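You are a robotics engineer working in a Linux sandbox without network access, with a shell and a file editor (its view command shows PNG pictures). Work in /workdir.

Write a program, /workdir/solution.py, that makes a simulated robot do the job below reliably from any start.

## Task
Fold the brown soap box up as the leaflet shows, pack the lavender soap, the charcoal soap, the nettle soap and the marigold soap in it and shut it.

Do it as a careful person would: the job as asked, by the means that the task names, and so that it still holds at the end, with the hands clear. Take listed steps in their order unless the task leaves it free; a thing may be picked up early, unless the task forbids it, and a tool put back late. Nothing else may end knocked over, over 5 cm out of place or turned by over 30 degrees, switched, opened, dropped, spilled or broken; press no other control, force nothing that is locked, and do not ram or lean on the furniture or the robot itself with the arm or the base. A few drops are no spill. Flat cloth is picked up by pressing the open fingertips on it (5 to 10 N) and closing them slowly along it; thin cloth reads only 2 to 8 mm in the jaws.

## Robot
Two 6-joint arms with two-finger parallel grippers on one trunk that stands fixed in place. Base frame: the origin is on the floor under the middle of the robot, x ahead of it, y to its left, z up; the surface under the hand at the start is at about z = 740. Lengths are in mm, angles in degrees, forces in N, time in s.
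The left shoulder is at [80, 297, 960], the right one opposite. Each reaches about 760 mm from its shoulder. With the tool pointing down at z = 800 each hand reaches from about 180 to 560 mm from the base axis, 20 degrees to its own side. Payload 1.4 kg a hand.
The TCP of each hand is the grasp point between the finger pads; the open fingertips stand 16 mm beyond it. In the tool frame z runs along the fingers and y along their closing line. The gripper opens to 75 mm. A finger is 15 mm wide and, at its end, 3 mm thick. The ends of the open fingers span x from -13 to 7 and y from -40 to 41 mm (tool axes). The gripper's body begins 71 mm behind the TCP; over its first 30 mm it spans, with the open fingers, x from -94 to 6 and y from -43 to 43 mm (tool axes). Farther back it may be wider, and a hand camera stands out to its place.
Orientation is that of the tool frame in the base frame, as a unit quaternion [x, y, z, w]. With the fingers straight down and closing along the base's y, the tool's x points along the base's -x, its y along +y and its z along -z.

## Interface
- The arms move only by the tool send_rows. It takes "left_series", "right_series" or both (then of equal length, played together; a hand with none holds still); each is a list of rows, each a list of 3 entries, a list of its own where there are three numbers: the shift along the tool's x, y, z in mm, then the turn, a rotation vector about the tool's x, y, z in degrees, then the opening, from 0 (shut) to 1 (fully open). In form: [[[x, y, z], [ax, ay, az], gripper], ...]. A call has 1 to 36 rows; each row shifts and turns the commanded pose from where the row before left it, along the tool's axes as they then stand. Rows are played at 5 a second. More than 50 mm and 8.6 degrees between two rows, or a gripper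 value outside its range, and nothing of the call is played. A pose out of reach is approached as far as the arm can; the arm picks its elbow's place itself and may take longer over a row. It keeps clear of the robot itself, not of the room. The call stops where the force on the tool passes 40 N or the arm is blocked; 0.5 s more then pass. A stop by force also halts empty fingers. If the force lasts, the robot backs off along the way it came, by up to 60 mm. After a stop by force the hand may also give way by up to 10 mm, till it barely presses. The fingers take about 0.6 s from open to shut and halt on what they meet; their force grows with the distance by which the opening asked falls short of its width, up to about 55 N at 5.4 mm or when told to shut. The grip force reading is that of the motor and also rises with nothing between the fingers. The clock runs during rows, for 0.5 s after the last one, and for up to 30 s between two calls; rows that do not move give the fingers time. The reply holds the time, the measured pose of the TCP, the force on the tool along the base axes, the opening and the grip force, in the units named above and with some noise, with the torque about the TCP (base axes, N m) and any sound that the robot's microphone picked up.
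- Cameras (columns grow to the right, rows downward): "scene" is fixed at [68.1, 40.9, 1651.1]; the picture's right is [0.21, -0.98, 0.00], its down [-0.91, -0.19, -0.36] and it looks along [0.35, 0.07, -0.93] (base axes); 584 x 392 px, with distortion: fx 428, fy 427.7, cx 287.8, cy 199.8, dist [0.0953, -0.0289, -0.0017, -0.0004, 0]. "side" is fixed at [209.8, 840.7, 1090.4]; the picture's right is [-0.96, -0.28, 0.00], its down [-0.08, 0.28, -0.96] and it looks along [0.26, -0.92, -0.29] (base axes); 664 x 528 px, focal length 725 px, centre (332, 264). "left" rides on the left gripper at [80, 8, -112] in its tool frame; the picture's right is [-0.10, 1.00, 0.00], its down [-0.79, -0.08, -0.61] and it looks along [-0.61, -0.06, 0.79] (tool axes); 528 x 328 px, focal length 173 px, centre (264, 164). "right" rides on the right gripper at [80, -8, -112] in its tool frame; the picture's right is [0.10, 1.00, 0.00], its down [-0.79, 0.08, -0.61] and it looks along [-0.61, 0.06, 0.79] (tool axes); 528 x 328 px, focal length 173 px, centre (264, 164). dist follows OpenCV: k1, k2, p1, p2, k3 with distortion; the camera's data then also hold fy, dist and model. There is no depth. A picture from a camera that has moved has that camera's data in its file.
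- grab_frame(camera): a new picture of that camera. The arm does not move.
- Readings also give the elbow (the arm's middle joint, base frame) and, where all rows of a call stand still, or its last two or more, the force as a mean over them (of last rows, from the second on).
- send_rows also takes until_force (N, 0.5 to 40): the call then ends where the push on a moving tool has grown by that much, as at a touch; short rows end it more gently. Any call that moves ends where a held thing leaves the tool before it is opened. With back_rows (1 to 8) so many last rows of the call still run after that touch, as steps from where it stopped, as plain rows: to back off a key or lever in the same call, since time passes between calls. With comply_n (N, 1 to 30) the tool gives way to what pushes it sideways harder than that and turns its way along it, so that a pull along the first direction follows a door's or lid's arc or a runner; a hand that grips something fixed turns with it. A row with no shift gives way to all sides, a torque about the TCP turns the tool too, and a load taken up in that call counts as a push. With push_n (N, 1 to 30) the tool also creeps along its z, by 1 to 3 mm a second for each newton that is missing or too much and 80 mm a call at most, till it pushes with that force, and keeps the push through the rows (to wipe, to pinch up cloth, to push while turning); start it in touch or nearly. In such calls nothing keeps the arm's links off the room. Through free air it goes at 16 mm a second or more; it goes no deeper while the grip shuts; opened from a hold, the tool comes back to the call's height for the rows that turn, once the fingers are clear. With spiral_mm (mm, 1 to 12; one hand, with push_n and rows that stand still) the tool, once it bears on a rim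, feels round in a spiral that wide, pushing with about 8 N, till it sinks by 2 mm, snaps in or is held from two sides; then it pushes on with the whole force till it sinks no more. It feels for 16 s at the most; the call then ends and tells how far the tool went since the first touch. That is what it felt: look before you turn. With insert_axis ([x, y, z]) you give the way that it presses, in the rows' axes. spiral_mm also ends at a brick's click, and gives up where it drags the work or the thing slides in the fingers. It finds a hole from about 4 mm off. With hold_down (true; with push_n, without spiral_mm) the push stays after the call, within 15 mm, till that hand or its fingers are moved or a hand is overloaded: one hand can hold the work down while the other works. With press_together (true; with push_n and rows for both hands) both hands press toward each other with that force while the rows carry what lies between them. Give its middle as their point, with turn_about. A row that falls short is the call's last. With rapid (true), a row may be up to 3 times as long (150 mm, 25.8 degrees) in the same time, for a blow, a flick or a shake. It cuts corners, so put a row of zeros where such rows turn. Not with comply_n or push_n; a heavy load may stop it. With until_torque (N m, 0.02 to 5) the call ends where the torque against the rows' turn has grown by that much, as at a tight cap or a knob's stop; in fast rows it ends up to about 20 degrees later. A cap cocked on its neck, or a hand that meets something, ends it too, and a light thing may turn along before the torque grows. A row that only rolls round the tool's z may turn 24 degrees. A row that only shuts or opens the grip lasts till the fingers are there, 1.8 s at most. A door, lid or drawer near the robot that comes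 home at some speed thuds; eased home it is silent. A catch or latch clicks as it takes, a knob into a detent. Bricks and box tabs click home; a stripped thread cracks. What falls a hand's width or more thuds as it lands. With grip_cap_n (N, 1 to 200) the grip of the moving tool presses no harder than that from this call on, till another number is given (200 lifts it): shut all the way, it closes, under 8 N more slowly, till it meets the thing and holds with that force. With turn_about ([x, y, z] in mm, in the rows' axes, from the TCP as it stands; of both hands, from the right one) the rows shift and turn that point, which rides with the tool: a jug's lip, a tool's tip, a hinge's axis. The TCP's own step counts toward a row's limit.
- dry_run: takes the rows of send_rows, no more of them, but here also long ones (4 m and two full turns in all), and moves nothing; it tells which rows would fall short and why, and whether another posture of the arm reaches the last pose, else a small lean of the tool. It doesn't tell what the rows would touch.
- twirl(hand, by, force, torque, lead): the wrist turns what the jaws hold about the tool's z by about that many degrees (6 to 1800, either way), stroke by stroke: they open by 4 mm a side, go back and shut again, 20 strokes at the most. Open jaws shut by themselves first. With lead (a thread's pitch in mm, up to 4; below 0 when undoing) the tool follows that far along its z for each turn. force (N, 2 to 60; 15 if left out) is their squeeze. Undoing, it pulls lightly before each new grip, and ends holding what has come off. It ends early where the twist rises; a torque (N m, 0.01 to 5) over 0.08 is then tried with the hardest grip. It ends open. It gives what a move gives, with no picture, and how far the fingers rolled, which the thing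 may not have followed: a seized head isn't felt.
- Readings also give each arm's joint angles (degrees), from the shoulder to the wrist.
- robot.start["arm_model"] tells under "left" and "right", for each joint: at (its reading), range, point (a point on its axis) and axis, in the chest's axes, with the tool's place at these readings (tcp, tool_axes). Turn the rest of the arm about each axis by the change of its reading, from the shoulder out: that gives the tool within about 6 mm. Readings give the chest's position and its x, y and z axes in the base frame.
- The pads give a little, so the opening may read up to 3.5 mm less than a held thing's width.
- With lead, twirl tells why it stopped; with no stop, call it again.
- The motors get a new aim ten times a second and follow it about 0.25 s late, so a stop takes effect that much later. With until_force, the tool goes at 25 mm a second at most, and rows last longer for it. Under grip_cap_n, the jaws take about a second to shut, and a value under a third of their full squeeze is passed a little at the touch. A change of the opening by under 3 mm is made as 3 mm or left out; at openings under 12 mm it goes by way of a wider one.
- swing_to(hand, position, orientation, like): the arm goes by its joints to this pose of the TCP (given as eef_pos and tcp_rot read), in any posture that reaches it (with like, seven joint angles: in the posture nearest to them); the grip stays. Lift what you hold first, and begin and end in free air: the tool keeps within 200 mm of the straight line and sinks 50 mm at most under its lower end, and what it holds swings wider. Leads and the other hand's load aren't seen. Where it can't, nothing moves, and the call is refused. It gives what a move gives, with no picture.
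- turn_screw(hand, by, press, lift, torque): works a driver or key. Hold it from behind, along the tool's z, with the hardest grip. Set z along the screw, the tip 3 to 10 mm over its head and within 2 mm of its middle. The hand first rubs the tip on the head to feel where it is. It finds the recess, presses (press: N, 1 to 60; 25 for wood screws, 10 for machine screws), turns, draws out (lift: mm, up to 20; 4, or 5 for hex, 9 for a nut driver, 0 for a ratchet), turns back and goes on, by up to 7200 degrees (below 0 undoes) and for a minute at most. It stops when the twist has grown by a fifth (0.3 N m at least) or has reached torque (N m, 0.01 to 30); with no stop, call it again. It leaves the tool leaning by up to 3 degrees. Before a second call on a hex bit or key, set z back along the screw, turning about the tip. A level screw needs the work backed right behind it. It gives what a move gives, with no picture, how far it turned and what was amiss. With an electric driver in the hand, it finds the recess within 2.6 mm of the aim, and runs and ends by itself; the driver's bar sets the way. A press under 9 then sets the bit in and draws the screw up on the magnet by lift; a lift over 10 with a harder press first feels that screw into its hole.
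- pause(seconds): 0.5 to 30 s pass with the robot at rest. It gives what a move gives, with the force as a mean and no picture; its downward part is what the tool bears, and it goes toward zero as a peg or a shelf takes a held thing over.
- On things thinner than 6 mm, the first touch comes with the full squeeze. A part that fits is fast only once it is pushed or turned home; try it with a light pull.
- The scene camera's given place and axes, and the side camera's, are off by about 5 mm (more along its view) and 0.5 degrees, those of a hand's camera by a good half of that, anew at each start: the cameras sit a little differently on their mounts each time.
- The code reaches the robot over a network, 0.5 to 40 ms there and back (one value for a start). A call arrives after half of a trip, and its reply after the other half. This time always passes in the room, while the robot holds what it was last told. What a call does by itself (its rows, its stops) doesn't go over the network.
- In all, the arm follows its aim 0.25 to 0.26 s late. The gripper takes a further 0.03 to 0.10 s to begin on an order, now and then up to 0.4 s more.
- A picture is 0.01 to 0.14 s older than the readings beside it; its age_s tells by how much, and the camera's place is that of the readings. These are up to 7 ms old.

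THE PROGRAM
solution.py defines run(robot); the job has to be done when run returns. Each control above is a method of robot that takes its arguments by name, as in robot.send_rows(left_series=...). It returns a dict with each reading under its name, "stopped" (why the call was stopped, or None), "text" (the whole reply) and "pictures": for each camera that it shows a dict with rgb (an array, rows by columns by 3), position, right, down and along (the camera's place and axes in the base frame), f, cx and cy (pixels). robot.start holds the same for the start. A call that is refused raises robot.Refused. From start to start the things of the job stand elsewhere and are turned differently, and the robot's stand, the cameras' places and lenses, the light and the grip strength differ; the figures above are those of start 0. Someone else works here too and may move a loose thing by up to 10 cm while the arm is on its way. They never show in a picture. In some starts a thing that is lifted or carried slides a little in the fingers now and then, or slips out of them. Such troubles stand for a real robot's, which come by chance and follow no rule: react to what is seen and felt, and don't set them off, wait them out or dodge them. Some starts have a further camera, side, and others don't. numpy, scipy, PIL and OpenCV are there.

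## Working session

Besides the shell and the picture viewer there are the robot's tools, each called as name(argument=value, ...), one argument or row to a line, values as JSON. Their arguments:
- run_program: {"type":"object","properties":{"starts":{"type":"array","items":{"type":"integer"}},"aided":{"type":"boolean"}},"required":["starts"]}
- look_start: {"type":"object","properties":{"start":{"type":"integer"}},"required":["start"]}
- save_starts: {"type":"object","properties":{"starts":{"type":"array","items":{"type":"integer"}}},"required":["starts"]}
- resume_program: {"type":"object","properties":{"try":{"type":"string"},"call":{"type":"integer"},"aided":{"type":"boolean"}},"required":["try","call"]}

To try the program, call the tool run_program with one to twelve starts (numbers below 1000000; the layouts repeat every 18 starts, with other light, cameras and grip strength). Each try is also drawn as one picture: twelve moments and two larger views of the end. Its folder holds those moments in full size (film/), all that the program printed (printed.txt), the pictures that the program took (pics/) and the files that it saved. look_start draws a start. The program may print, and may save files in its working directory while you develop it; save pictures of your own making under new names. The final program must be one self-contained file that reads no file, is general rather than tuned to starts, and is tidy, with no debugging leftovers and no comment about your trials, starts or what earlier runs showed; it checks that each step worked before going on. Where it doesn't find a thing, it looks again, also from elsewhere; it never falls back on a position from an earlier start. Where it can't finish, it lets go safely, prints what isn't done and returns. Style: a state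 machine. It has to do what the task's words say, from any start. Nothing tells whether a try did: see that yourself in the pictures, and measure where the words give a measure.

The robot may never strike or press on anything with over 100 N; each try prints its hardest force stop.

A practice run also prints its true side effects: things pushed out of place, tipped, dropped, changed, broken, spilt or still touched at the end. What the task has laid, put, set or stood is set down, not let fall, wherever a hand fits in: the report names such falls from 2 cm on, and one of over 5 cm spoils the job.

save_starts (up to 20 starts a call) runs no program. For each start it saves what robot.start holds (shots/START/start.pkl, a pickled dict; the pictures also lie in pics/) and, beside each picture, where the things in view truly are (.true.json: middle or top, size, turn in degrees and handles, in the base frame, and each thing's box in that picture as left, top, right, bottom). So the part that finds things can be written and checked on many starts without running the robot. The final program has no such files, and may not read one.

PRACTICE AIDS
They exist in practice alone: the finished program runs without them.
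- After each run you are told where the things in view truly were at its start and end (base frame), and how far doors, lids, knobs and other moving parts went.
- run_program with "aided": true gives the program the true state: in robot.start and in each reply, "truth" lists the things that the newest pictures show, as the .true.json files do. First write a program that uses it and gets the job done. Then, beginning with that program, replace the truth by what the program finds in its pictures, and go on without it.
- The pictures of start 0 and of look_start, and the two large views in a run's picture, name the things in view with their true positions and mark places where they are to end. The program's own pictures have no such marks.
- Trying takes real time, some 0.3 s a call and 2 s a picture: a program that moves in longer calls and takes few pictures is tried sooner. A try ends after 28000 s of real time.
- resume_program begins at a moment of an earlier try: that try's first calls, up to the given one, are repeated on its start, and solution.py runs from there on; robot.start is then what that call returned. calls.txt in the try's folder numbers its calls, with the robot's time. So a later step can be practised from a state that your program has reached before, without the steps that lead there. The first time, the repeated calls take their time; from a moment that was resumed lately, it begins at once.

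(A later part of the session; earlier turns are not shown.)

```bash
cd /workdir; cat src/g_fold.py src/h_soap.py
```

```text
# ---------------------------------------------------------------- folding the tray

def hold(rig, arm, u, v, force, lean=33.0, sideways=(0, 0)):
    """Holds the base down under shut fingers, the hand leaning out of the other one's way."""
    def aim(z, push=(0, 0, 0)):
        return rig.on_box((u, v, z), 0, 3, -arm.side * lean, 0, force=push)

    while u < 45 and not arm.clear(arm.command(aim(3, (*sideways, -force)))):
        u += 5
    if rig.fingertip(arm)[2] < 20:
        rig.move(arm, arm.aim.shifted(0 * UP), arm.aim.shifted(12 * UP), aim(15))
    else:
        rig.swing({arm: [aim(75)]})
    rig.move(arm, aim(3), aim(3, (*sideways, -force)), step=15)


def at_side(rig, arm, angle, radius, roll, gap=30, force=0, push=0, z=0):
    """The outer fingertip under a side wall that is folded so far, bearing across it and pushing toward its crease."""
    s = arm.side
    along, across = vec(0, s * cos(angle), sin(angle)), vec(0, -s * sin(angle), cos(angle))
    return rig.on_box(vec(-8, s * SIDE_V, z) + radius * along, 0, 0, -roll * s, gap, (0, s * gap / 2, TIP),
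                      force * across - push * along)


def side_polar(rig, arm):
    """The angle and the distance at which the outer fingertip stands from the side's crease."""
    _, v, z = rig.box.local(arm.point(arm.aim.point))
    return bearing(arm.side * v - SIDE_V, z), np.hypot(arm.side * v - SIDE_V, z)


def pry_side(rig, arm):
    """Presses a pad on the flat side's cut edge and takes it up; the crease keeps a little of that."""
    def aim(angle, off=0, force=0, push=0, z=0):
        return at_side(rig, arm, angle, WALL + off, 8, 46, force, push, z)

    rig.swing({arm: [aim(0, 10, z=70)]})
    rig.move(arm, aim(0, 10, z=15), aim(0, 8, -3), step=12)
    rig.move(arm, aim(0, 0, -3, 15), step=14)
    rig.move(arm, aim(2, 0, 2, 16), aim(18, 0, 8, 15), aim(32, 0, 9, 12), step=10)
    rig.move(arm, aim(28), aim(20, 14), step=15)


def break_side(rig, arm):
    """Gets a fingertip under the raised edge and lifts, ever harder, until the crease gives."""
    rig.move(arm, at_side(rig, arm, 20, 56, 40), at_side(rig, arm, 0, 50, 40, force=-2, z=1),
             at_side(rig, arm, 0, 31, 40, force=-1, push=3, z=1), step=12)
    force, (angle, radius) = 7, side_polar(rig, arm)
    for _ in range(10):
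        rig.move(arm, at_side(rig, arm, angle + 8, min(radius, 38) - 2, 40, 30, force, 0.3 * force), step=14)
        before, (angle, radius) = angle, side_polar(rig, arm)
        if angle > 50 or radius > 44:
            break
        force = min(force + 1.5 * (angle - before < 6), 14)
    rig.move(arm, at_side(rig, arm, angle - 6, 39, 40), at_side(rig, arm, 16, 44, 40), step=15)


def raise_side(rig, arm):
    """Folds a side wall up and presses it well over, so that it springs back to upright."""
    s, name, holder = arm.side, arm.name + " side", rig.other(arm)
    rig.unsure = {name: (-5, 125), arm.name + " front ear": (-70, 20), arm.name + " back ear": (-70, 20)}

    def aim(angle, force=0, radius=29):
        return at_side(rig, arm, angle, radius, np.interp(angle, (20, 60, 100), (40, 25, 10)), 30, force,
                       0.2 * force * (angle < 130), 3)

    if rig.box.folds[name] < 18:
        hold(rig, holder, -8, -10 * s, 25, 35, (0, 6 * s))
        pry_side(rig, arm)
        rig.move(holder, holder.aim.shifted(0 * UP, force=-25 * UP))
        break_side(rig, arm)
    else:
        rig.swing({arm: [aim(0, 0, 54).shifted(70 * UP, 30)]})
    hold(rig, holder, -8, -30 * s, 20, 35)
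    rig.move(arm, aim(6, 0, 48), aim(0, 0, 25), aim(30, 4, 24), step=10)
    force, (angle, radius) = 4, side_polar(rig, arm)
    for _ in range(14):
        rig.move(arm, aim(angle + 17, force, 24), step=14)
        before, (angle, radius) = angle, side_polar(rig, arm)
        if angle > 122 or radius > 42:
            break
        force = min(force + 1.5 * (angle - before < 8), 12)
    if angle > 122 and radius < 38:
        rig.trace({arm: [aim(135, 7), aim(145, 12), aim(155, 18), aim(165, 24), aim(170, 27)]}, 4)
        rig.move(arm, aim(150, 3), aim(125, 0, 32), aim(100, 0, 33), aim(62, 0, 38), step=15)
    rig.box.folds.update({name: 88, arm.name + " front ear": -35, arm.name + " back ear": -35})
    rig.lift(arm, holder)


def twist_ear(rig, arm, end, fold, least, most):
    """Pinches an ear (end is 1 at the back and -1 at the front) and turns it in about its crease."""
    s = arm.side

    def aim(angle, gap, z=16):
        heading = max(angle, least) if end > 0 else 180 - max(angle, least)
        return rig.on_box((end * (EAR_U + 35 * cos(angle)), s * (SIDE_V - 35 * sin(angle)), z), -s * heading, gap=gap)

    start, first = max(fold, fold / 2), max(fold, least)
    rig.swing({arm: [aim(start, 60 if fold < 30 else 36, 75)]})
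    rig.move(arm, aim(start, None))
    rig.settle(arm)
    rig.move(arm, aim(max(start, 0), 30), aim(first, 0))
    rig.pinch(arm)
    rig.move(arm, *[aim(angle, 0) for angle in np.linspace(first, most, 9)[1:]], step=40)
    rest = 0.535 * most
    rig.move(arm, *[aim(angle, 0) for angle in np.linspace(most, rest, 4)[1:]],
             aim(rest, 18), aim(rest, 18), aim(rest, 18, 70))


def squeeze_ear(rig, arm):
    """Runs the open fingers along the side wall, which lays the back ear against it, and squeezes both."""
    def aim(u, inner, outer, z=18):
        return rig.on_box((EAR_U + u, arm.side * (SIDE_V - (inner + outer) / 2), z), gap=inner - outer)

    rig.swing({arm: [aim(42, 22, -22, 70)]})
    rig.move(arm, aim(42, 22, -22))
    rig.move(arm, aim(10, 24, -20), aim(-6, 24, -16), aim(-18, 20, -8), aim(-26, 14, -3), step=8)
    rig.move(arm, aim(-26, 1.5, 1.5))
    rig.pinch(arm)
    rig.move(arm, aim(-26, 14, -2), aim(-18, 22, -4), aim(-6, 24, -10), aim(10, 24, -18), aim(16, 24, -20),
             aim(16, 24, -20, 70), step=12)


def fold_ear(rig, arm, end):
    name, holder = arm.name + (" back ear" if end > 0 else " front ear"), rig.other(arm)
    fold = rig.box.folds[name]
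    rig.unsure = {name: (-60, 130), arm.name + " side": (60, 110)}
    hold(rig, holder, 0, 38 * holder.side, 15)
    if end < 0:
        twist_ear(rig, arm, end, fold, 25, 162)
    else:
        if fold < 50:
            twist_ear(rig, arm, end, fold, 0, 120)
        squeeze_ear(rig, arm)
    rig.box.folds[name] = 88
    rig.lift(arm, holder)


def tip_tray(rig):
    """Holds the back wall down and tips the tray up by a side wall; after that the lid stands off the table."""
    arm = rig.nearer(rig.box.y)
    s, holder = arm.side, rig.other(arm)
    rig.unsure = {"back": (0, 45), "lid": (-10, 30), arm.name + " side": (60, 110)}

    def aim(tilt, gap=None, z=18, pull=0):
        place = vec(END_U, 0, 0) + rot([0, tilt, 0]) @ vec(-68, s * SIDE_V, z)
        return rig.on_box(place, 0, 23 - tilt, 0, gap, force=pull * vec(sin(tilt), 0, cos(tilt)))

    def on_back(z, force=0):
        return rig.on_box((96, -8 * s, z), 85 * s, 32, 0, 0, force=(0, 0, -force))

    rig.swing({holder: [on_back(75)], arm: [aim(0, 40, 75)]})
    rig.play({holder: holder.rows([on_back(12)]), arm: arm.rows([aim(0)])})
    rig.settle(*rig.arms)
    rig.move(holder, on_back(3), on_back(3, 27), step=15)
    rig.pinch(arm)
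    rig.trace({arm: [aim(tilt, pull=4) for tilt in (12, 24, 33, 39)]}, 4)
    rig.move(arm, aim(28), aim(14))
    rig.move(holder, on_back(3), on_back(16))
    rig.move(arm, aim(0))
    rig.grip(26, arm)
    rig.box.folds["back"] = 12
    rig.lift(arm, holder)


def raise_back(rig):
    """Gets a fingertip under a wing and stands the lid up; it springs about half way back."""
    arm = rig.nearer(rig.box.y)
    s, holder, rise = arm.side, rig.other(arm), lid_rise(rig.box)
    rig.unsure = {"back": (5, 70), "lid": (-10, 40), arm.name + " wing": (-10, 30)}

    def aim(angle, v, force=0):
        along, across = vec(cos(angle), 0, sin(angle)), vec(-sin(angle), 0, cos(angle))
        return rig.on_box(vec(END_U, s * v, 0) + 112 * along - 6 * across, 0, 5, -42 * s, 0, force=force * across)

    def on_base(z, force=0):
        return rig.on_box((10, 0, z), 85 * s, 28, 0, 0, force=(0, 0, -force))

    low = max(4.5, rise - 12)
    rig.swing({holder: [on_base(75)], arm: [aim(low, 150).shifted(60 * UP, 0)]})
    rig.play({holder: holder.rows([on_base(3), on_base(3, 22)], 15), arm: arm.rows([aim(low, 150)], 15)})
    rig.settle(arm)
    rig.move(arm, aim(low, 100), aim(low + 20, 92, 1), *[aim(angle, 92, 2.5) for angle in (45, 60, 75, 90, 102)],
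             step=15)
    rig.move(arm, aim(75, 92), aim(50, 92), aim(35, 95), aim(35, 150))
    rig.box.folds["back"] = 39
    rig.lift(arm, holder)


def front_hands(rig, force):
    """Has the farther hand hold the base down, and gives the nearer one for the work on the front."""
    arm = rig.nearer(rig.box.y)
    rig.unsure = {"front": (-5, 100), "top": (-10, 110), "inner": (-10, 130)}
    hold(rig, rig.other(arm), 15, -37 * arm.side, force, 32, (-force / 5, 0))
    return arm


def front_folds(box):
    """The front wall's angle, and how far the inner wall is bent against it."""
    return box.folds["front"], box.folds["top"] + box.folds["inner"]


def front_is_locked(box):
    front, bend = front_folds(box)
    return front > 80 and bend > 160


def pry_front(rig):
    """Takes the three front panels up by their cut edge, in two goes; the weakest of their creases gives."""
    arm = front_hands(rig, 26)
    s = arm.side

    def aim(angle, off=0, push=0, rise=0, z=0):
        along, across = vec(-cos(angle), 0, sin(angle)), vec(sin(angle), 0, cos(angle))
        return rig.on_box(vec(-END_U, 25 * s, z) + (83.4 + off) * along, -90 * s, 3, 5 * s * max(0, 1 - angle / 45),
                          OPENING, (0, -s * OPENING / 2, TIP), rise * across - push * along)

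    rig.swing({arm: [aim(0, 8, z=90)]})
    rig.move(arm, aim(0, 8, z=15), aim(0, 5, rise=-3), step=12)
    rig.move(arm, aim(0, 0, 11, -4), step=12)
    rig.move(arm, aim(2, 0, 11, 1), aim(12, 0, 11, 2), aim(24, -1, 11, 2), aim(34, -3, 11, 2), aim(46, -7, 11, 2),
             step=12)
    rig.move(arm, aim(32, -2, 6), aim(20, 0, 2), aim(12, 12), aim(0, 10, z=4), step=15)
    rig.move(arm, aim(0, 0, 2, 0, 2), aim(12, 0, 4, 0, -12), aim(30, 0, 5, 2, -15), aim(55, 0, 4, 3, -20),
             aim(70, 0, 2, 3, -22), aim(80, 0, 0, 3, -22), step=12)
    rig.move(arm, aim(55, 0, z=-16), aim(40, 14, z=-12))
    rig.box.folds.update({"front": 22, "top": 35})
    rig.lift(arm, rig.other(arm))


def roll_front(rig):
    """Stands the front wall on the ears, rolls the inner wall over them and presses its tabs home."""
    arm = front_hands(rig, 14)
    s, (front, bend) = arm.side, front_folds(rig.box)

    def along(angle):
        return vec(-cos(angle), 0, sin(angle))

    def pushing(wall, top, gap, ahead=0, down=0, radius=np.interp(bend, (42, 65), (29, 12)), off=0):
        """The far fingertip on the inner wall, so far from the front wall's crest."""
        angle = wall + max(top, bend)
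        place = WALL * along(wall) + radius * along(angle) + (CARD / 2 + off) * along(angle - 90)
        return rig.on_box(place + (-END_U, 40 * s, CARD / 2), -90 * s, 8, 14 * s, gap, (0, s * (gap / 2 + 1), TIP),
                          (ahead, 0, -down))

    def astride(u, z, gap, down=0, inward=0, lean=0):
        """The near pad at u outside the wall, the far finger on the inner wall."""
        return rig.on_box((u, 40 * s, z), -90 * s, 8, -lean * s, gap, (0, -s * gap / 2, TIP), (inward, 0, -down))

    start = pushing(front, bend, 0, off=10 + 22 * max(0, cos(front + bend)))
    rig.swing({arm: [start.shifted(60 * UP, 0)]})
    rig.move(arm, start, pushing(front + 5, bend + 8, 0, 1), step=15)
    rig.trace({arm: [pushing(max(45, front + 10), 52, 0, 2.5), pushing(65, 58, 46, 2.5, 1), pushing(80, 64, 46, 2.5, 2.5),
                     pushing(88, 72, 46, 2, 4), pushing(89, 86, 46, 1.5, 6, 30)]}, 5)
    force, z = 9, rig.fingertip(arm)[2]
    for _ in range(10):
        gap, lean = np.interp(z, (27, 31, 34, 39), (24, 30, 32, 40)), np.interp(z, (28, 36), (0, -13))
        rig.move(arm, astride(np.interp(z, (34, 39), (-77, -84)), z - 4 + lean / 3, gap, force, 1, lean), step=40)
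        before, z = z, rig.fingertip(arm)[2]
        if z < 24:
            break
        force = min(force + 3 * (before - z < 3), 25)
    else:
        raise Trouble("the inner wall does not go down")
    rig.move(arm, astride(-81, 26, 24, 5, lean=18), step=40)
    rig.move(arm, astride(-76, 24, 0, 2, lean=18), astride(-74, 24, 0, 2, lean=18), step=40)
    rig.move(arm, astride(-71, 23, 0, 2, lean=4))
    rig.pinch(arm, grip_cap_n=14)
    for force in (12, 20, 28):
        rig.move(arm, astride(-71, 20, 0, force, lean=4), step=40)
    rig.move(arm, astride(-71, 18, 0), astride(-84, 18, 30), astride(-84, 18, 30), astride(-84, 80, 30), step=15,
             grip_cap_n=200)
    rig.box.folds.update({"front": 89, "top": 82, "inner": 98})
    rig.lift(arm, rig.other(arm))


def seat_front(rig):
    """Presses the top of the front wall down over each tab."""
    arm = rig.nearer(rig.box.y)

    def aim(v, z, force=0):
        return rig.on_box((3.4 - END_U, v * arm.side, z), gap=0, force=(0, 0, -force))

    rig.swing({arm: [aim(45, 80)]})
    for v in (45, -45):
        rig.move(arm, aim(v, 54))
        rig.settle(arm, within=1.5)
        rig.move(arm, aim(v, 42, 4), aim(v, 41, 20), aim(v, 41, 20), aim(v, 42), aim(v, 54), step=10)
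    rig.lift(arm)


# ---------------------------------------------------------------- carrying the soaps

SLOTS = [(36, 43), (36, -43), (-24, 43), (-24, -43)]  # u and v; the soaps lie crosswise
GRASP, CARRY = 11.0, 54.0  # the fingertips over a held soap's underside, and that over the table on its way


def grasp(soap, turn, pitch, height=0.0, gap=None, force=(0, 0, 0)):
    return Aim((soap.x, soap.y, TABLE + soap.floor + GRASP + height), orient(soap.heading + turn, pitch), gap,
               force=force)


def handy(arm, soap, turn, pitch):
    """Whether the hand gets round the soap so, clear of the joints' stops and of the robot's own front."""
    for height in (0, CARRY):
        aim = grasp(soap, turn, pitch, height)
        q = arm.joints(aim.tcp, aim.R)
        if slack(q) < 7.5 or q[2] < ELBOW_BEND + 1 or not arm.clear(q):
            return False
    return True


def plan_carry(rig, soap, goals, turns):
    """The handiest arm, goal, turns of the hand against the soap at both ends, and pitch; or None."""
    plans = []
    for arm in rig.arms:
        far = np.hypot(*(vec(soap.x, soap.y) - shoulder(arm.side)[:2])) / 10
        for turn, awkward in turns:
            for pitch in range(0, 43, 6):
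                if handy(arm, soap, turn, pitch):
                    ends = ((rank, goal, turn + flip) for rank, goal in enumerate(goals) for flip in (0, 180))
                    rank, goal, last = next((end for end in ends if handy(arm, *end[1:], pitch)), (0, None, 0))
                    if goal:
                        plans.append((far + awkward + pitch + 7 * rank, (arm, goal, turn, last, pitch)))
    return min(plans, key=lambda plan: plan[0])[1] if plans else None


def pick_soap(rig, arm, soap, turn, pitch):
    """Looks at the soap from just above and takes it; gives up if it no longer lies where it was seen."""
    rig.swing({arm: [grasp(soap, turn, pitch, 75, OPENING)]})
    rig.rest()
    seen = fit_soap(rig, rig.look(arm), soap)
    if not seen or np.hypot(seen.x - soap.x, seen.y - soap.y) > 22 or abs(wrap(seen.heading - soap.heading)) > 14:
        rig.park(arm)
        return False
    soap.x, soap.y, soap.heading = seen.x, seen.y, seen.heading
    width = SOAP[0] if abs(sin(turn)) > 0.7 else SOAP[1] / abs(cos(turn))
    rig.move(arm, grasp(soap, turn, pitch, 28, min(OPENING, width + (10 if soap.floor else 17))))
    rig.settle(arm, within=1.2)
    rig.trace({arm: [grasp(soap, turn, pitch, 12), grasp(soap, turn, pitch)]}, 4)
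    if arm.point(vec(0, 0, TIP))[2] > arm.aim.place[2] + 7:
        raise Trouble("a finger landed on the %s soap" % soap.name)
    rig.grip(0, arm, grip_cap_n=25)
    if abs(arm.width - width) > 9:
        raise Trouble("the %s soap is not in the fingers" % soap.name)
    rig.laden = arm
    rig.move(arm, grasp(soap, turn, pitch, CARRY, 0))
    return True


def bring_soap(rig, arm, start, goal, turn, pitch):
    """Carries the held soap round the lid and lowers it; tells whether it came down all the way."""
    box, way = rig.box, [grasp(goal, turn, pitch, CARRY)]
    (u0, v0, _), (u1, v1, _) = (box.local((soap.x, soap.y, 0)) for soap in (start, goal))
    if max(u0, u1) > 60 and min(abs(v0), abs(v1)) < 100:
        beside = box.at((min(u0, u1), 185 * np.sign(max(v0, v1, key=abs)), GRASP + CARRY))
        way.insert(0, Aim(beside, arm.aim.toward(way[0], 0.6).R))
    rig.move(arm, *way, step=25)
    rig.settle(arm, within=1.2)
    rig.trace({arm: [grasp(goal, turn, pitch, 30), grasp(goal, turn, pitch, 14),
                     grasp(goal, turn, pitch, force=-2 * UP)]}, 3)
    return arm.point(vec(0, 0, TIP))[2] < arm.aim.place[2] + 9


def carry_soap(rig, soap, plan):
    arm, goal, turn, last, pitch = plan
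    if not pick_soap(rig, arm, soap, turn, pitch):
        return
    if not bring_soap(rig, arm, soap, goal, last, pitch):
        rig.move(arm, grasp(goal, last, pitch, CARRY))
        bring_soap(rig, arm, goal, soap, turn, pitch)
        goal = soap
    rig.laden = None
    rig.grip(min(OPENING, arm.width + 9), arm, grip_cap_n=200)
    rig.soaps[soap.name] = goal
    rig.lift(arm, height=110)
    rig.park(arm)


def put_aside(rig, soap):
    """Takes a soap in whatever way it can be had and sets it down lengthwise on a free, handy spot."""
    goals = [Soap(soap.name, x, y, 0.0) for x, y in free_spots(rig, soap)[:200:5]]
    turns = [(turn + flip, awkward) for flip in (0, 180)
             for turn, awkward in ((0, 0), (15, 20), (-15, 20), (90, 28), (28, 40), (-28, 40))]
    plan = plan_carry(rig, soap, goals, turns)
    if not plan:
        raise Trouble("the %s soap cannot be reached" % soap.name)
    carry_soap(rig, soap, plan)


def slot(rig, name, u, v):
    return Soap(name, *rig.box.at((u, v, 0))[:2], rig.box.heading + 90, CARD)


def is_packed(rig, soap):
    """Whether the soap lies flat in a slot, clear of the wings and the flap that are to come down."""
    corners = rig.box.local(soap.outline())
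    return (corners[:, 0].min() > -59 and abs(corners[:, 1]).max() < 83.5
            and any((abs(corners.mean(0)[:2] - place) < (8, 9)).all() for place in SLOTS)
            and abs(wrap(soap.heading - rig.box.heading - 90, 180)) < 12)


def pack_soap(rig, soap):
    """Puts the soap in a free slot, or first somewhere handier."""
    others = raster([other.outline() for other in rig.soaps.values() if other is not soap])
    slots = [slot(rig, soap.name, *place) for place in SLOTS]
    free = [goal for goal in slots if not (others & raster([goal.outline(-4)])).any()]
    side = np.sign(rig.box.local((soap.x, soap.y, 0))[1])
    free.sort(key=lambda goal: np.sign(rig.box.local((goal.x, goal.y, 0))[1]) != side)
    plan = plan_carry(rig, soap, free, [(0, 0), (180, 0)])
    if plan:
        carry_soap(rig, soap, plan)
    else:
        put_aside(rig, soap)
```

```bash
cd /workdir; cat src/i_shut.py src/j_main.py src/y_dev.py
```

```text
# ---------------------------------------------------------------- shutting the lid

def from_side(side, slant):
    """The tool's rotation, on the flat blank, that pinches a panel of the lid from beside it."""
    return rot([0, 90, 0]) @ orient(-90 * side, slant)


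def scoop(rig, arm, rise, radius, v, behind=5, slant=60):
    """The open fingers astride the lid's side edge, the lid standing at rise degrees."""
    return rig.on_box((END_U + radius * cos(rise) - behind, arm.side * v, radius * sin(rise)), -90 * arm.side, slant,
                      gap=OPENING)


def fold_flap(rig):
    """One hand holds the front wall; the other stands the lid up and turns the tuck flap over."""
    arm = rig.nearer(rig.box.y)
    s, holder, R = arm.side, rig.other(arm), from_side(arm.side, 60)
    rig.unsure = {"back": (10, 95), "lid": (-10, 70), "flap": (-10, 110)}

    def on_wall(z, gap=None, force=0):
        return rig.on_box((3.4 - END_U, -60 * s, z), 90 * s, 20, 0, gap, force=(0, 0, -force))

    def aim(back, lid, flap, gap=None, out=0):
        return rig.on_panel("flap", {"back": back, "lid": lid, "flap": flap},
                            vec(FLAP_U + 11, 42 * s, CARD / 2) - out * R[:, 2], R, gap)

    rig.swing({holder: [on_wall(80, 30)]})
    rig.move(holder, on_wall(24))
    rig.settle(holder)
    rig.pinch(holder)
    rig.move(holder, on_wall(24, 0, 10))
    rise = lid_rise(rig.box) + 4
    rig.swing({arm: [scoop(rig, arm, rise, 110, 170).shifted(50 * UP, OPENING)]})
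    rig.move(arm, *[scoop(rig, arm, *way) for way in ((rise, 110, 160), (rise, 110, 98), (65, 115, 98, 15),
                                                     (88, 135, 90, 32), (88, 185, 70, 32), (88, 188, 42, 32))])
    rig.settle(arm)
    rig.move(arm, aim(80, 8, 0, 8).trimmed(arm.aim.trim), step=8)
    rig.pinch(arm)
    for way in ((65, 10, 35), (50, 10, 75), (38, 8, 110), (32, 8, 124)):
        rig.move(arm, aim(*way))
    rig.move(arm, aim(36, 7, 90), aim(40, 6, 62))
    rig.grip(24, arm)
    rig.move(arm, aim(40, 6, 62, 24, 110))
    rig.move(holder, on_wall(24))
    rig.grip(30, holder)
    rig.box.folds.update({"back": 40, "lid": 4, "flap": 60})
    rig.lift(arm, holder)


def fold_wings(rig):
    """Both hands pinch the wings, bend the lid's crease by them, and turn them in one after the other."""
    rig.unsure = {"back": (10, 95), "lid": (-10, 80), "flap": (20, 100), "left wing": (-10, 110),
                  "right wing": (-10, 110)}

    def aim(arm, back, lid, left, right, gap=None, out=0, down=0):
        name, R = arm.name + " wing", from_side(arm.side, 68)
        return rig.on_panel(name, {"back": back, "lid": lid, name: left if arm is rig.left else right},
                            vec(182, 94 * arm.side, CARD / 2) - out * R[:, 2], R, gap, (0, 0, -down))

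    def both(*ways, **more):
        rig.together(lambda arm: [aim(arm, *way, **more) for way in ways])

    rise = lid_rise(rig.box) + 4
    rig.swing({arm: [scoop(rig, arm, rise, 108, 170).shifted(40 * UP, OPENING)] for arm in rig.arms})
    rig.together(lambda arm: [scoop(rig, arm, *way) for way in ((rise, 108, 160), (rise, 108, 98), (65, 108, 98, 15),
                                                               (88, 108, 94, 32, 68))])
    rig.settle(*rig.arms)
    rig.together(lambda arm: [aim(arm, 80, 8, 0, 0, 8).trimmed(arm.aim.trim)], 8)
    rig.pinch(*rig.arms)
    both((70, 22, 0, 0), down=3)
    both((55, 38, 0, 0), down=4.5)
    both((48, 45, 0, 0), down=2.5)
    both((58, 32, 20, 20), (58, 32, 45, 45), (58, 32, 65, 65))
    both((58, 32, 95, 50), (58, 32, 125, 40))
    both((58, 32, 70, 60), (58, 32, 55, 95), (58, 32, 50, 125))
    both((58, 32, 62, 62), (45, 25, 62, 62))
    rig.grip(20, *rig.arms)
    both((45, 25, 62, 62), out=60)
    rig.box.folds.update({"back": 42, "lid": 22, "left wing": 60, "right wing": 60})
    rig.park()


def lower_lid(rig):
    """Two fingertips squeeze the wings in and carry the lid down by them, to between the side walls."""
    folds = dict(rig.box.folds)
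    back, lid = folds["back"], folds["lid"]
    rig.unsure = {"back": (20, 95), "lid": (0, 95), "flap": (0, 100), "left wing": (20, 110), "right wing": (20, 110)}

    def aim(arm, back, lid, wing=None, squeeze=0, off=0, lead=0):
        s, name = arm.side, arm.name + " wing"
        place = rig.on_panel(name, {"back": back, "lid": lid, name: wing or folds[name]}, vec(203, 108 * s, -3 - off),
                             np.eye(3)).place
        force = -lead * sin(back + lid), -s * squeeze, lead * cos(back + lid)
        return rig.on_box(rig.box.local(place), 0, 20, -28 * s, 0, force=force)

    rig.swing({arm: [aim(arm, back, lid, off=15).shifted(vec(0, 30 * arm.side, 20), 0)] for arm in rig.arms})
    rig.together(lambda arm: [aim(arm, back, lid, off=6)], 15)
    rig.settle(*rig.arms)
    ways = [(back + 2, lid + 1, 75, 2), (back + 4, lid + 2, 90, 4), (55, 30, 98, 5), (68, 40, 98, 5, 0, 0.5),
            (81, 50, 98, 5, 0, 0.7), (90, 58, 98, 5, 0, 1), (90, 66, 96, 5, 0, 1)]
    rig.trace({arm: [aim(arm, *way) for way in ways] for arm in rig.arms}, 3)
    rig.together(lambda arm: [aim(arm, 90, 66, 96), aim(arm, 90, 66, 90, off=12), aim(arm, 90, 66, 90, off=25)], 15)
    rig.box.folds.update({"back": 87, "lid": 71, "left wing": 87, "right wing": 87})
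    rig.lift(*rig.arms)


def lid_slope(box):
    return 180 - box.folds["back"] - box.folds["lid"]


def tuck_flap(rig):
    """One fingertip pushes the flap in past the front wall while the other holds the lid, then presses it down."""
    arm = rig.nearer(rig.box.y)
    s, holder, slope = arm.side, rig.other(arm), lid_slope(rig.box)
    rig.unsure = {"back": (70, 95), "lid": (50, 100), "flap": (-20, 110)}

    def on_lid(slope, force=0, up=0):
        return rig.on_box((END_U + 2 - 42 * cos(slope), -28 * s, 44.5 + 42 * sin(slope) + up), 0, 8, 25 * s, 0,
                          force=(-0.3 * min(force, 8), 0, -force))

    def aim(u, z, push=0, down=0):
        return rig.on_box((u, 20 * s, z), -90 * s, 24, 25 * s, 0, force=(push, 0, -down))

    rig.swing({holder: [on_lid(slope, up=50)]})
    rig.move(holder, on_lid(slope, up=7))
    rig.swing({arm: [aim(-100, 100)]})
    rig.move(arm, aim(-96, 53), step=15)
    rig.settle(arm, holder)
    rig.move(arm, aim(-78, 53, 1.5), step=8)
    rig.move(holder, on_lid(slope, 8), step=8)
    rig.trace({arm: [aim(-66, 53, 2.5), aim(-55, 53, 3), aim(-53, 53, 3)]}, 2.5)
    for slope, force, z in ((15, 9, 45), (12, 10, 38), (9, 11, 35), (7, 13, 35), (7, 15, 35)):
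        rig.play({holder: holder.rows([on_lid(slope, force)]), arm: arm.rows([aim(-54, z, 3, 1.5)], 8)})
        if rig.fingertip(holder)[2] < 54:
            break
    rig.move(holder, on_lid(8, 8))
    rig.move(arm, aim(-58, 38), aim(-68, 53), aim(-90, 70), step=15)
    rig.box.folds.update({"back": 89, "lid": 90, "flap": 89})
    rig.lift(arm, holder)


def press_lid(rig):
    """Presses the lid's front down level with the walls."""
    arm = rig.nearer(rig.box.y)
    rig.unsure = {"lid": (60, 100)}

    def aim(z, force=0):
        return rig.on_box((-45, 0, z), -45 * arm.side, 10, 0, 0, force=(0, 0, -force))

    rig.swing({arm: [aim(110)]})
    rig.move(arm, aim(70))
    rig.settle(arm)
    for force in (0, 2, 4, 6, 9):
        rig.move(arm, aim(44, force), step=8)
        if rig.fingertip(arm)[2] < 45:
            break
    rig.lift(arm)


# ---------------------------------------------------------------- the states
# Each state looks at what is known, does one thing about it and comes round again to check that,
# or names the next state.

def locate_soaps(rig):
    """Finds all four soaps: from above, and where that does not show them, with the hand cameras."""
    found = find_soaps(rig, [rig.overview()])
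    for x, y in ((None, None), (400, 230), (470, 120), (330, 120)):
        for arm in rig.arms:
            if len(found) < len(SOAP_NAMES):
                if x:
                    rig.swing({arm: [Aim((x, y * arm.side, TABLE + 190), orient(-25 * arm.side, 35), OPENING)]})
                    rig.rest()
                found = {**find_soaps(rig, [rig.look(arm), rig.overview()]), **found}
                rig.park(arm)
    if len(found) < len(SOAP_NAMES):
        raise Trouble("not all soaps are to be seen")
    rig.soaps = found


def on_station(rig, x):
    """Whether the box stands at x on its lane; if not, clears the way or takes it there."""
    if (abs(rig.box.pose - (x, rig.lane, 0)) < (16, 22, 6)).all():
        return True
    shift_box(rig, x)
    rig.inspect()
    return False


def surveying(rig):
    survey(rig)
    locate_soaps(rig)
    rig.lane = choose_lane(rig)
    return clearing


def clearing(rig):
    for soap in in_the_way(rig, rig.lane):
        put_aside(rig, soap)
        locate_soaps(rig)
        return clearing
    rig.inspect()
    return turning


def turning(rig):
    if abs(rig.box.heading) <= SKEW:
        return raising_sides
    turn_blank(rig)
    rig.inspect()
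    return turning


def raising_sides(rig):
    for arm in rig.arms:
        if rig.box.folds[arm.name + " side"] < 76:
            raise_side(rig, arm)
            rig.inspect()
            return raising_sides
    return folding_back_ears


def folding_back_ears(rig):
    for arm in rig.arms:
        if rig.box.folds[arm.name + " back ear"] < 78:
            if on_station(rig, stations(rig)[0]):
                fold_ear(rig, arm, 1)
                rig.inspect()
            return folding_back_ears
    return easing_back


def easing_back(rig):
    if lid_rise(rig.box) > 26:
        return folding_front_ears
    if lid_rise(rig.box) > 6:
        raise_back(rig)
    else:
        tip_tray(rig)
    rig.inspect()
    return easing_back


def folding_front_ears(rig):
    for arm in rig.arms:
        if rig.box.folds[arm.name + " front ear"] < 72:
            if on_station(rig, stations(rig)[1]):
                fold_ear(rig, arm, -1)
                rig.inspect()
            return folding_front_ears
    return folding_front


def folding_front(rig):
    if front_is_locked(rig.box):
        return seating_front
    if on_station(rig, stations(rig)[1]):
        if sum(front_folds(rig.box)) > 32:
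            roll_front(rig)
        else:
            pry_front(rig)
        rig.inspect()
    return folding_front


def seating_front(rig):
    seat_front(rig)
    rig.inspect()
    return packing if front_is_locked(rig.box) else folding_front


def packing(rig):
    if not on_station(rig, stations(rig)[2]):
        return packing
    locate_soaps(rig)
    loose = [soap for soap in rig.soaps.values() if not is_packed(rig, soap)]
    if not loose:
        return folding_flap
    pack_soap(rig, min(loose, key=lambda soap: np.hypot(soap.x - rig.box.x, soap.y - rig.box.y)))
    rig.inspect()
    return packing


def folding_flap(rig):
    if rig.box.folds["flap"] > 42:
        return folding_wings
    if on_station(rig, stations(rig)[2]):
        fold_flap(rig)
        rig.inspect()
    return folding_flap


def folding_wings(rig):
    if min(rig.box.folds["left wing"], rig.box.folds["right wing"]) > 42:
        return lowering_lid
    if on_station(rig, stations(rig)[2]):
        fold_wings(rig)
        rig.inspect()
    return folding_wings


def lowering_lid(rig):
    if lid_slope(rig.box) < 32:
        return tucking
    if on_station(rig, stations(rig)[2]):
        lower_lid(rig)
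        rig.inspect()
    return lowering_lid


def tucking(rig):
    slope = lid_slope(rig.box)
    if slope > 32:
        return lowering_lid
    if slope < 3 and rig.box.folds["flap"] > 70:
        return None
    if slope < 12 and rig.box.folds["flap"] > 70:
        press_lid(rig)
    else:
        tuck_flap(rig)
    rig.inspect()
    return tucking


def recover(rig):
    """After a step has gone wrong: lets go, and looks at what has become of the box."""
    for _ in range(2):
        try:
            rig.let_go()
            if rig.lane is not None:
                rig.inspect()
            return
        except (Trouble, rig.robot.Refused) as trouble:
            print("while letting go:", trouble)


def run(robot):
    rig, state, visits = Rig(robot), surveying, {}
    while state:
        visits[state] = visits.get(state, 0) + 1
        if visits[state] > (14 if state in (clearing, packing) else 8):
            print("Not done: gave up while %s." % state.__name__.replace("_", " "))
            return
        try:
            state = state(rig)
        except (Trouble, robot.Refused) as trouble:
            print("%s: %s" % (state.__name__.replace("_", " "), trouble))
            recover(rig)
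    print("The box is folded, packed and shut.")

# ---- dev hooks
import pickle, builtins, copy, time
np.set_printoptions(suppress=True, linewidth=200, precision=1)
_f = open('out.txt', 'w')
def note(*a):
    builtins.print(*[round(float(x), 2) if isinstance(x, (float, np.floating)) else x for x in a], file=_f, flush=True)
def print(*a): note('##', *a)
class Abort(BaseException): pass
DEV = dict(truth_box=False, truth_soap=False, stop=None, visits=4, troubles=4, verbose=False, resume=None)
class Spy:
    def __init__(s, robot):
        s.robot = robot; s.start = robot.start; s.Refused = robot.Refused; s.n = 0; s.T = {}; s.when = {}; s.seen = []; s.log = []; s.rig = None; s.tag = ''; s.truth(robot.start)
    def truth(s, r):
        if r.get('truth') is not None and r.get('pictures'):
            s.seen = []
            for t in r['truth']:
                k = t['name'].replace('brown soap box', '').strip() or 'box'; s.T[k] = t; s.seen.append(k); s.when[k] = s.n
    def __getattr__(s, name):
        def call(**kw):
            try: r = getattr(s.robot, name)(**kw)
            finally: s.n += 1
            s.truth(r)
            if name == 'grab_frame':
                c = kw['camera']; p = dict(r['pictures'][c]); p['rgb'] = cv2.imencode('.png', p['rgb'])[1]; g = s.rig
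                s.log.append(dict(n=s.n, cam=c, pic=p, T=dict(s.T), when=dict(s.when), seen=list(s.seen), tag=s.tag, box=dump(g.box), unsure=dict(g.unsure),
                                  arms=dump(g.arms), scene=g.scene, soaps=dump(g.soaps)))
            elif name != 'dry_run':
                extra = [l for l in r['text'].split('\n') if not l.startswith(('t:', 'left_', 'right_', 'chest', 'left joints allow', 'right joints allow', 'stops so far'))]
                if extra or r['stopped']: note('   !', s.n, [l.replace('the commanded pose is now the measured one', '').replace('approached as far as the arm can', '') for l in extra])
            return r
        return call
SAVED = {}; TOLD = {}
def keep(rig, tag):
    spy = rig.robot; d = {k: v for k, v in rig.__dict__.items() if k not in ('robot', 'reply')}
    SAVED[spy.n] = pickle.dumps(dict(n=spy.n, T=spy.T, when=spy.when, d=dump(d), state=tag))
def dump(x):
    if isinstance(x, (Arm, Box, Aim, Soap)): return ('@', type(x).__name__, {k: dump(v) for k, v in x.__dict__.items()})
    if isinstance(x, dict): return {k: dump(v) for k, v in x.items()}
    if isinstance(x, list): return [dump(v) for v in x]
    return copy.deepcopy(x)
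def undump(x):
    if isinstance(x, tuple) and len(x) == 3 and isinstance(x[0], str) and x[0] == '@':
        o = object.__new__(globals()[x[1]]); o.__dict__.update(undump(x[2])); return o
    if isinstance(x, dict): return {k: undump(v) for k, v in x.items()}
    if isinstance(x, list): return [undump(v) for v in x]
    return x
def begin(robot, resume=None):
    spy = Spy(robot)
    if not resume: spy.rig = Rig(spy); return spy.rig, surveying
    if isinstance(resume, list):
        def far(r):
            d = undump(pickle.loads(pickle.load(open('/workdir/runs/%s/keep.pkl' % r[0], 'rb'))[r[1]])['d'])
            return sum(np.linalg.norm(a.motor_pose[0] - robot.start[a.name + '_eef_pos']) for a in d['arms'])
        resume = min(resume, key=far); note('resume', resume, far(resume))
    SAVED.update({n: v for n, v in pickle.load(open('/workdir/runs/%s/keep.pkl' % resume[0], 'rb')).items() if n <= resume[1]})
    k = pickle.loads(SAVED[resume[1]]); rig = object.__new__(Rig); rig.__dict__.update(undump(k['d']))
    rig.left, rig.right = rig.arms; rig.robot = spy; rig.reply = robot.start; spy.n = k['n']; spy.T = k['T']; spy.when = k['when']; spy.rig = rig
    return rig, globals()[{'raising_front': 'folding_front', 'kneading_front': 'folding_front', 'rolling_front': 'folding_front'}.get(k['state'], k['state'])]
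def finish(rig):
    pickle.dump(rig.robot.log, open('log.pkl', 'wb')); pickle.dump(SAVED, open('keep.pkl', 'wb'))
ints = lambda v: ','.join('%d' % round(x) for x in v)
def say(rig, arm, tag=''):
    a = arm.aim; R1 = arm.pose[1]; b = rig.box; Q = yaw(-b.heading)
    note(' ', arm.name[0], rig.robot.n, ints(b.local(a.place)), ints(Q @ a.force) if a.force.any() else '', 'tip', ints(b.local(arm.point(a.point))), 'rot', ints(Q @ unrot(R1 @ a.R.T)), 'F', ints(Q @ arm.force), 'w%.0f' % arm.width, tag)
short = lambda k: ''.join(w[0] for w in k.split()).upper() if k != 'flap' else 'FL'
def angles(rig, *cams):
    seen = set(); T = rig.robot.T
    for c in cams: rig.picture(c); seen |= set(rig.robot.seen)
    if 'box' not in T: return ''
    b = T['box']
    now = {short(k): '%.0f' % T[k]['now'] for k in sorted(seen) if 'now' in T[k]}
    if 'box' in seen: now['box'] = '%d,%d,%d/%d/%d' % (*b['centre'], wrap(b['yaw'] + 90), b['tilt'])
    out = ' '.join('%s=%s' % (k, v) for k, v in now.items() if v != TOLD.get(k, '0') and (v != '-0' or k in TOLD)); TOLD.update(now)
    return '[' + out + ']'
TNAME = {'front': 'front wall', 'top': 'wall top', 'inner': 'inner wall', 'back': 'back wall', 'lid': 'lid', 'flap': 'lid flap', 'left wing': 'left lid wing', 'right wing': 'right lid wing'}
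def tpose(T):
    b = T['box']; return vec(b['centre'][0], b['centre'][1], wrap(b['yaw'] + 90))
def tback(T):
    l = T['lid']; p = tpose(T)
    return float(bearing((vec(*l['centre'][:2]) - p[:2]) @ vec(cos(p[2]), sin(p[2])) - END_U, l['centre'][2] - 741.3) - bearing(39.3 + 68.8 * cos(l['now']), 68.8 * sin(l['now'])))
def warp(off, x, y, h):
    a, b = off; d = b[2] - a[2]; return (*(b[:2] + yaw(d)[:2, :2] @ (vec(x, y) - a[:2])), wrap(h + d))
def tbox(T, off=None, when=None):
    box = Box(*(warp(off, *tpose(T)) if off else tpose(T)))
    for k in PANELS:
        t = T.get(TNAME.get(k, k))
        if t and 'now' in t: box.folds[k] = t['now']
    if when and 'lid' in T and when.get('back wall', -9) < when['lid'] - 6: box.folds['back'] = tback(T)
    return box
def tell(box, old=None):
    return '%.0f,%.0f,%.0f ' % tuple(box.pose) + ' '.join('%s=%.0f' % (short(k), v) for k, v in box.folds.items() if abs(v - (old.folds[k] if old else 0)) > 3.5)
def overlay(view, box, scale=2, colour=(0, 255, 0)):
    im = cv2.resize(np.ascontiguousarray(view.picture['rgb'][..., ::-1]), None, fx=scale, fy=scale, interpolation=cv2.INTER_CUBIC)
    return wire(im, view, box, scale, colour)
def wire(im, view, box, scale, colour):
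    F = box.frames()
    for k, (_, o, _, _) in PANELS.items():
        R, t = F[k]; P = np.c_[o, np.full(len(o), CARD / 2)] @ R.T + t
        if (view.local(P)[:, 2] > 10).all():
            cv2.polylines(im, [np.int32(((view.project(P) + .5) * scale - .5) * 16)], True, colour, 1, cv2.LINE_AA, 4)
    return im
def tsoap(rig, name):
    t = rig.robot.T[name + ' soap']; x, y, h = warp(rig.off, *t['centre'][:2], t['yaw'])
    return Soap(name, x, y, h, CARD if t['centre'][2] > 753.5 else 0.0)

def patch(rig):
    G = globals(); spy = rig.robot; real = {k: G.get(k) for k in ('survey', 'track', 'find_soaps', 'fit_soap')}; last = [None]
    def survey_(rig):
        real['survey'](rig); note('survey', tell(rig.box), 'edge', rig.edge, 'room', np.round(rig.room), 'stations', np.round(stations(rig)))
        if 'box' in spy.T: rig.off = tpose(spy.T), rig.box.pose; note('off', rig.off[1] - rig.off[0])
    def track_(box, views, unsure):
        try:
            if not DEV['truth_box']: return real['track'](box, views, unsure)
            t = tbox(spy.T, rig.off, spy.when); box.x, box.y, box.heading = t.pose; box.folds.update(t.folds)
        finally:
            if 'box' in spy.T:
                t = tbox(spy.T, rig.off, spy.when); fresh = [k for k in PANELS if spy.when.get(TNAME.get(k, k), -9) > spy.n - 4]
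                for k in PANELS:
                    if k not in fresh: t.folds[k] = box.folds[k] if abs(box.folds[k] - t.folds[k]) > 14 else t.folds[k]
                e = box.pose - t.pose; d = {k: box.folds[k] - v for k, v in t.folds.items()}; d['top'] += d.pop('inner')
                err = (ints(e) + ' ' if (abs(e) > (3.5, 3.5, 1.8)).any() else '') + ' '.join('%s%+.0f' % (short(k), v) for k, v in d.items() if abs(v) > 12.5 and not (front_is_locked(t) and front_is_locked(box) and ('ear' in k or k == 'top')))
                note('   T', tell(t, last[0]), 'tilt %d' % spy.T['box']['tilt'] if spy.T['box']['tilt'] else '', 'ERR ' + err if err else ''); last[0] = t
            else: note('   B', tell(box, last[0])); last[0] = copy.deepcopy(box)
    def find_soaps_(rig, views):
        if DEV['truth_soap']: return {n: tsoap(rig, n) for n in SOAP_NAMES if spy.when.get(n + ' soap', -9) > spy.n - len(views)}
        return real['find_soaps'](rig, views)
    def fit_soap_(rig, view, soap):
        if not DEV['truth_soap']: return real['fit_soap'](rig, view, soap)
        s = tsoap(rig, soap.name); s.heading = soap.heading + wrap(s.heading - soap.heading, 180); return s
    G.update(survey=survey_, track=track_, find_soaps=find_soaps_, fit_soap=fit_soap_)
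    def traced(name):
        f = G[name]
        def g(rig, *a, **k):
            note(' >', name, spy.n, *[x.name if hasattr(x, 'name') else np.round(x) if isinstance(x, float) else '' if isinstance(x, tuple) else x for x in a]); spy.tag = name
            if name == 'carry_soap': p = a[1]; note('     ', p[0].name, '(%.0f,%.0f,%.0f)' % (a[0].x, a[0].y, a[0].heading), '->(%.0f,%.0f)' % (p[1].x, p[1].y), p[2:])
            try: return f(rig, *a, **k)
            except Trouble:
                for arm in rig.arms: say(rig, arm)
                if DEV.get('snap', True):
                    for c in ('left', 'right', 'side' if 'side' in spy.start['pictures'] else 'scene'): rig.picture(c)
                raise
        G[name] = g
    for n in ('turn_blank shift_box raise_side fold_ear tip_tray raise_back pry_front roll_front seat_front carry_soap fold_flap fold_wings lower_lid tuck_flap press_lid').split(): traced(n)
    play = Rig.play
    def play_(self, plans, *a, **o):
        play(self, plans, *a, **o)
        v = DEV['verbose']
        if v and spy.tag in v:
            for arm in plans:
                c = v[spy.tag](arm)
                if c is not None and self.fingertip(arm)[2] < DEV.get('below', 60): say(self, arm, angles(self, *c))
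    Rig.play = play_

def run(robot):
    rig, state = begin(robot, DEV['resume']); patch(rig); visits = {}; troubles = 0; t0 = time.time()
    try:
        while state:
            name = state.__name__
            if name == DEV['stop']: break
            visits[name] = visits.get(name, 0) + 1; keep(rig, name)
            if visits[name] > DEV['visits'] + {'clearing': 4, 'packing': 6, 'turning': 2, 'raising_sides': 1, 'folding_back_ears': 2, 'folding_front_ears': 2, 'folding_front': 3}.get(name, 0): note('GAVE UP', name); return
            try: state = state(rig)
            except (Trouble, robot.Refused) as trouble:
                note('## TROUBLE', rig.robot.n, name, str(trouble)[:60]); troubles += 1
                if troubles > DEV['troubles']: return
                recover(rig)
        note('END', rig.robot.n, 't', rig.reply['t'], 'real', time.time() - t0, 'clicks', rig.clicks)
    except Abort: note('ABORT')
    finally: finish(rig)
```

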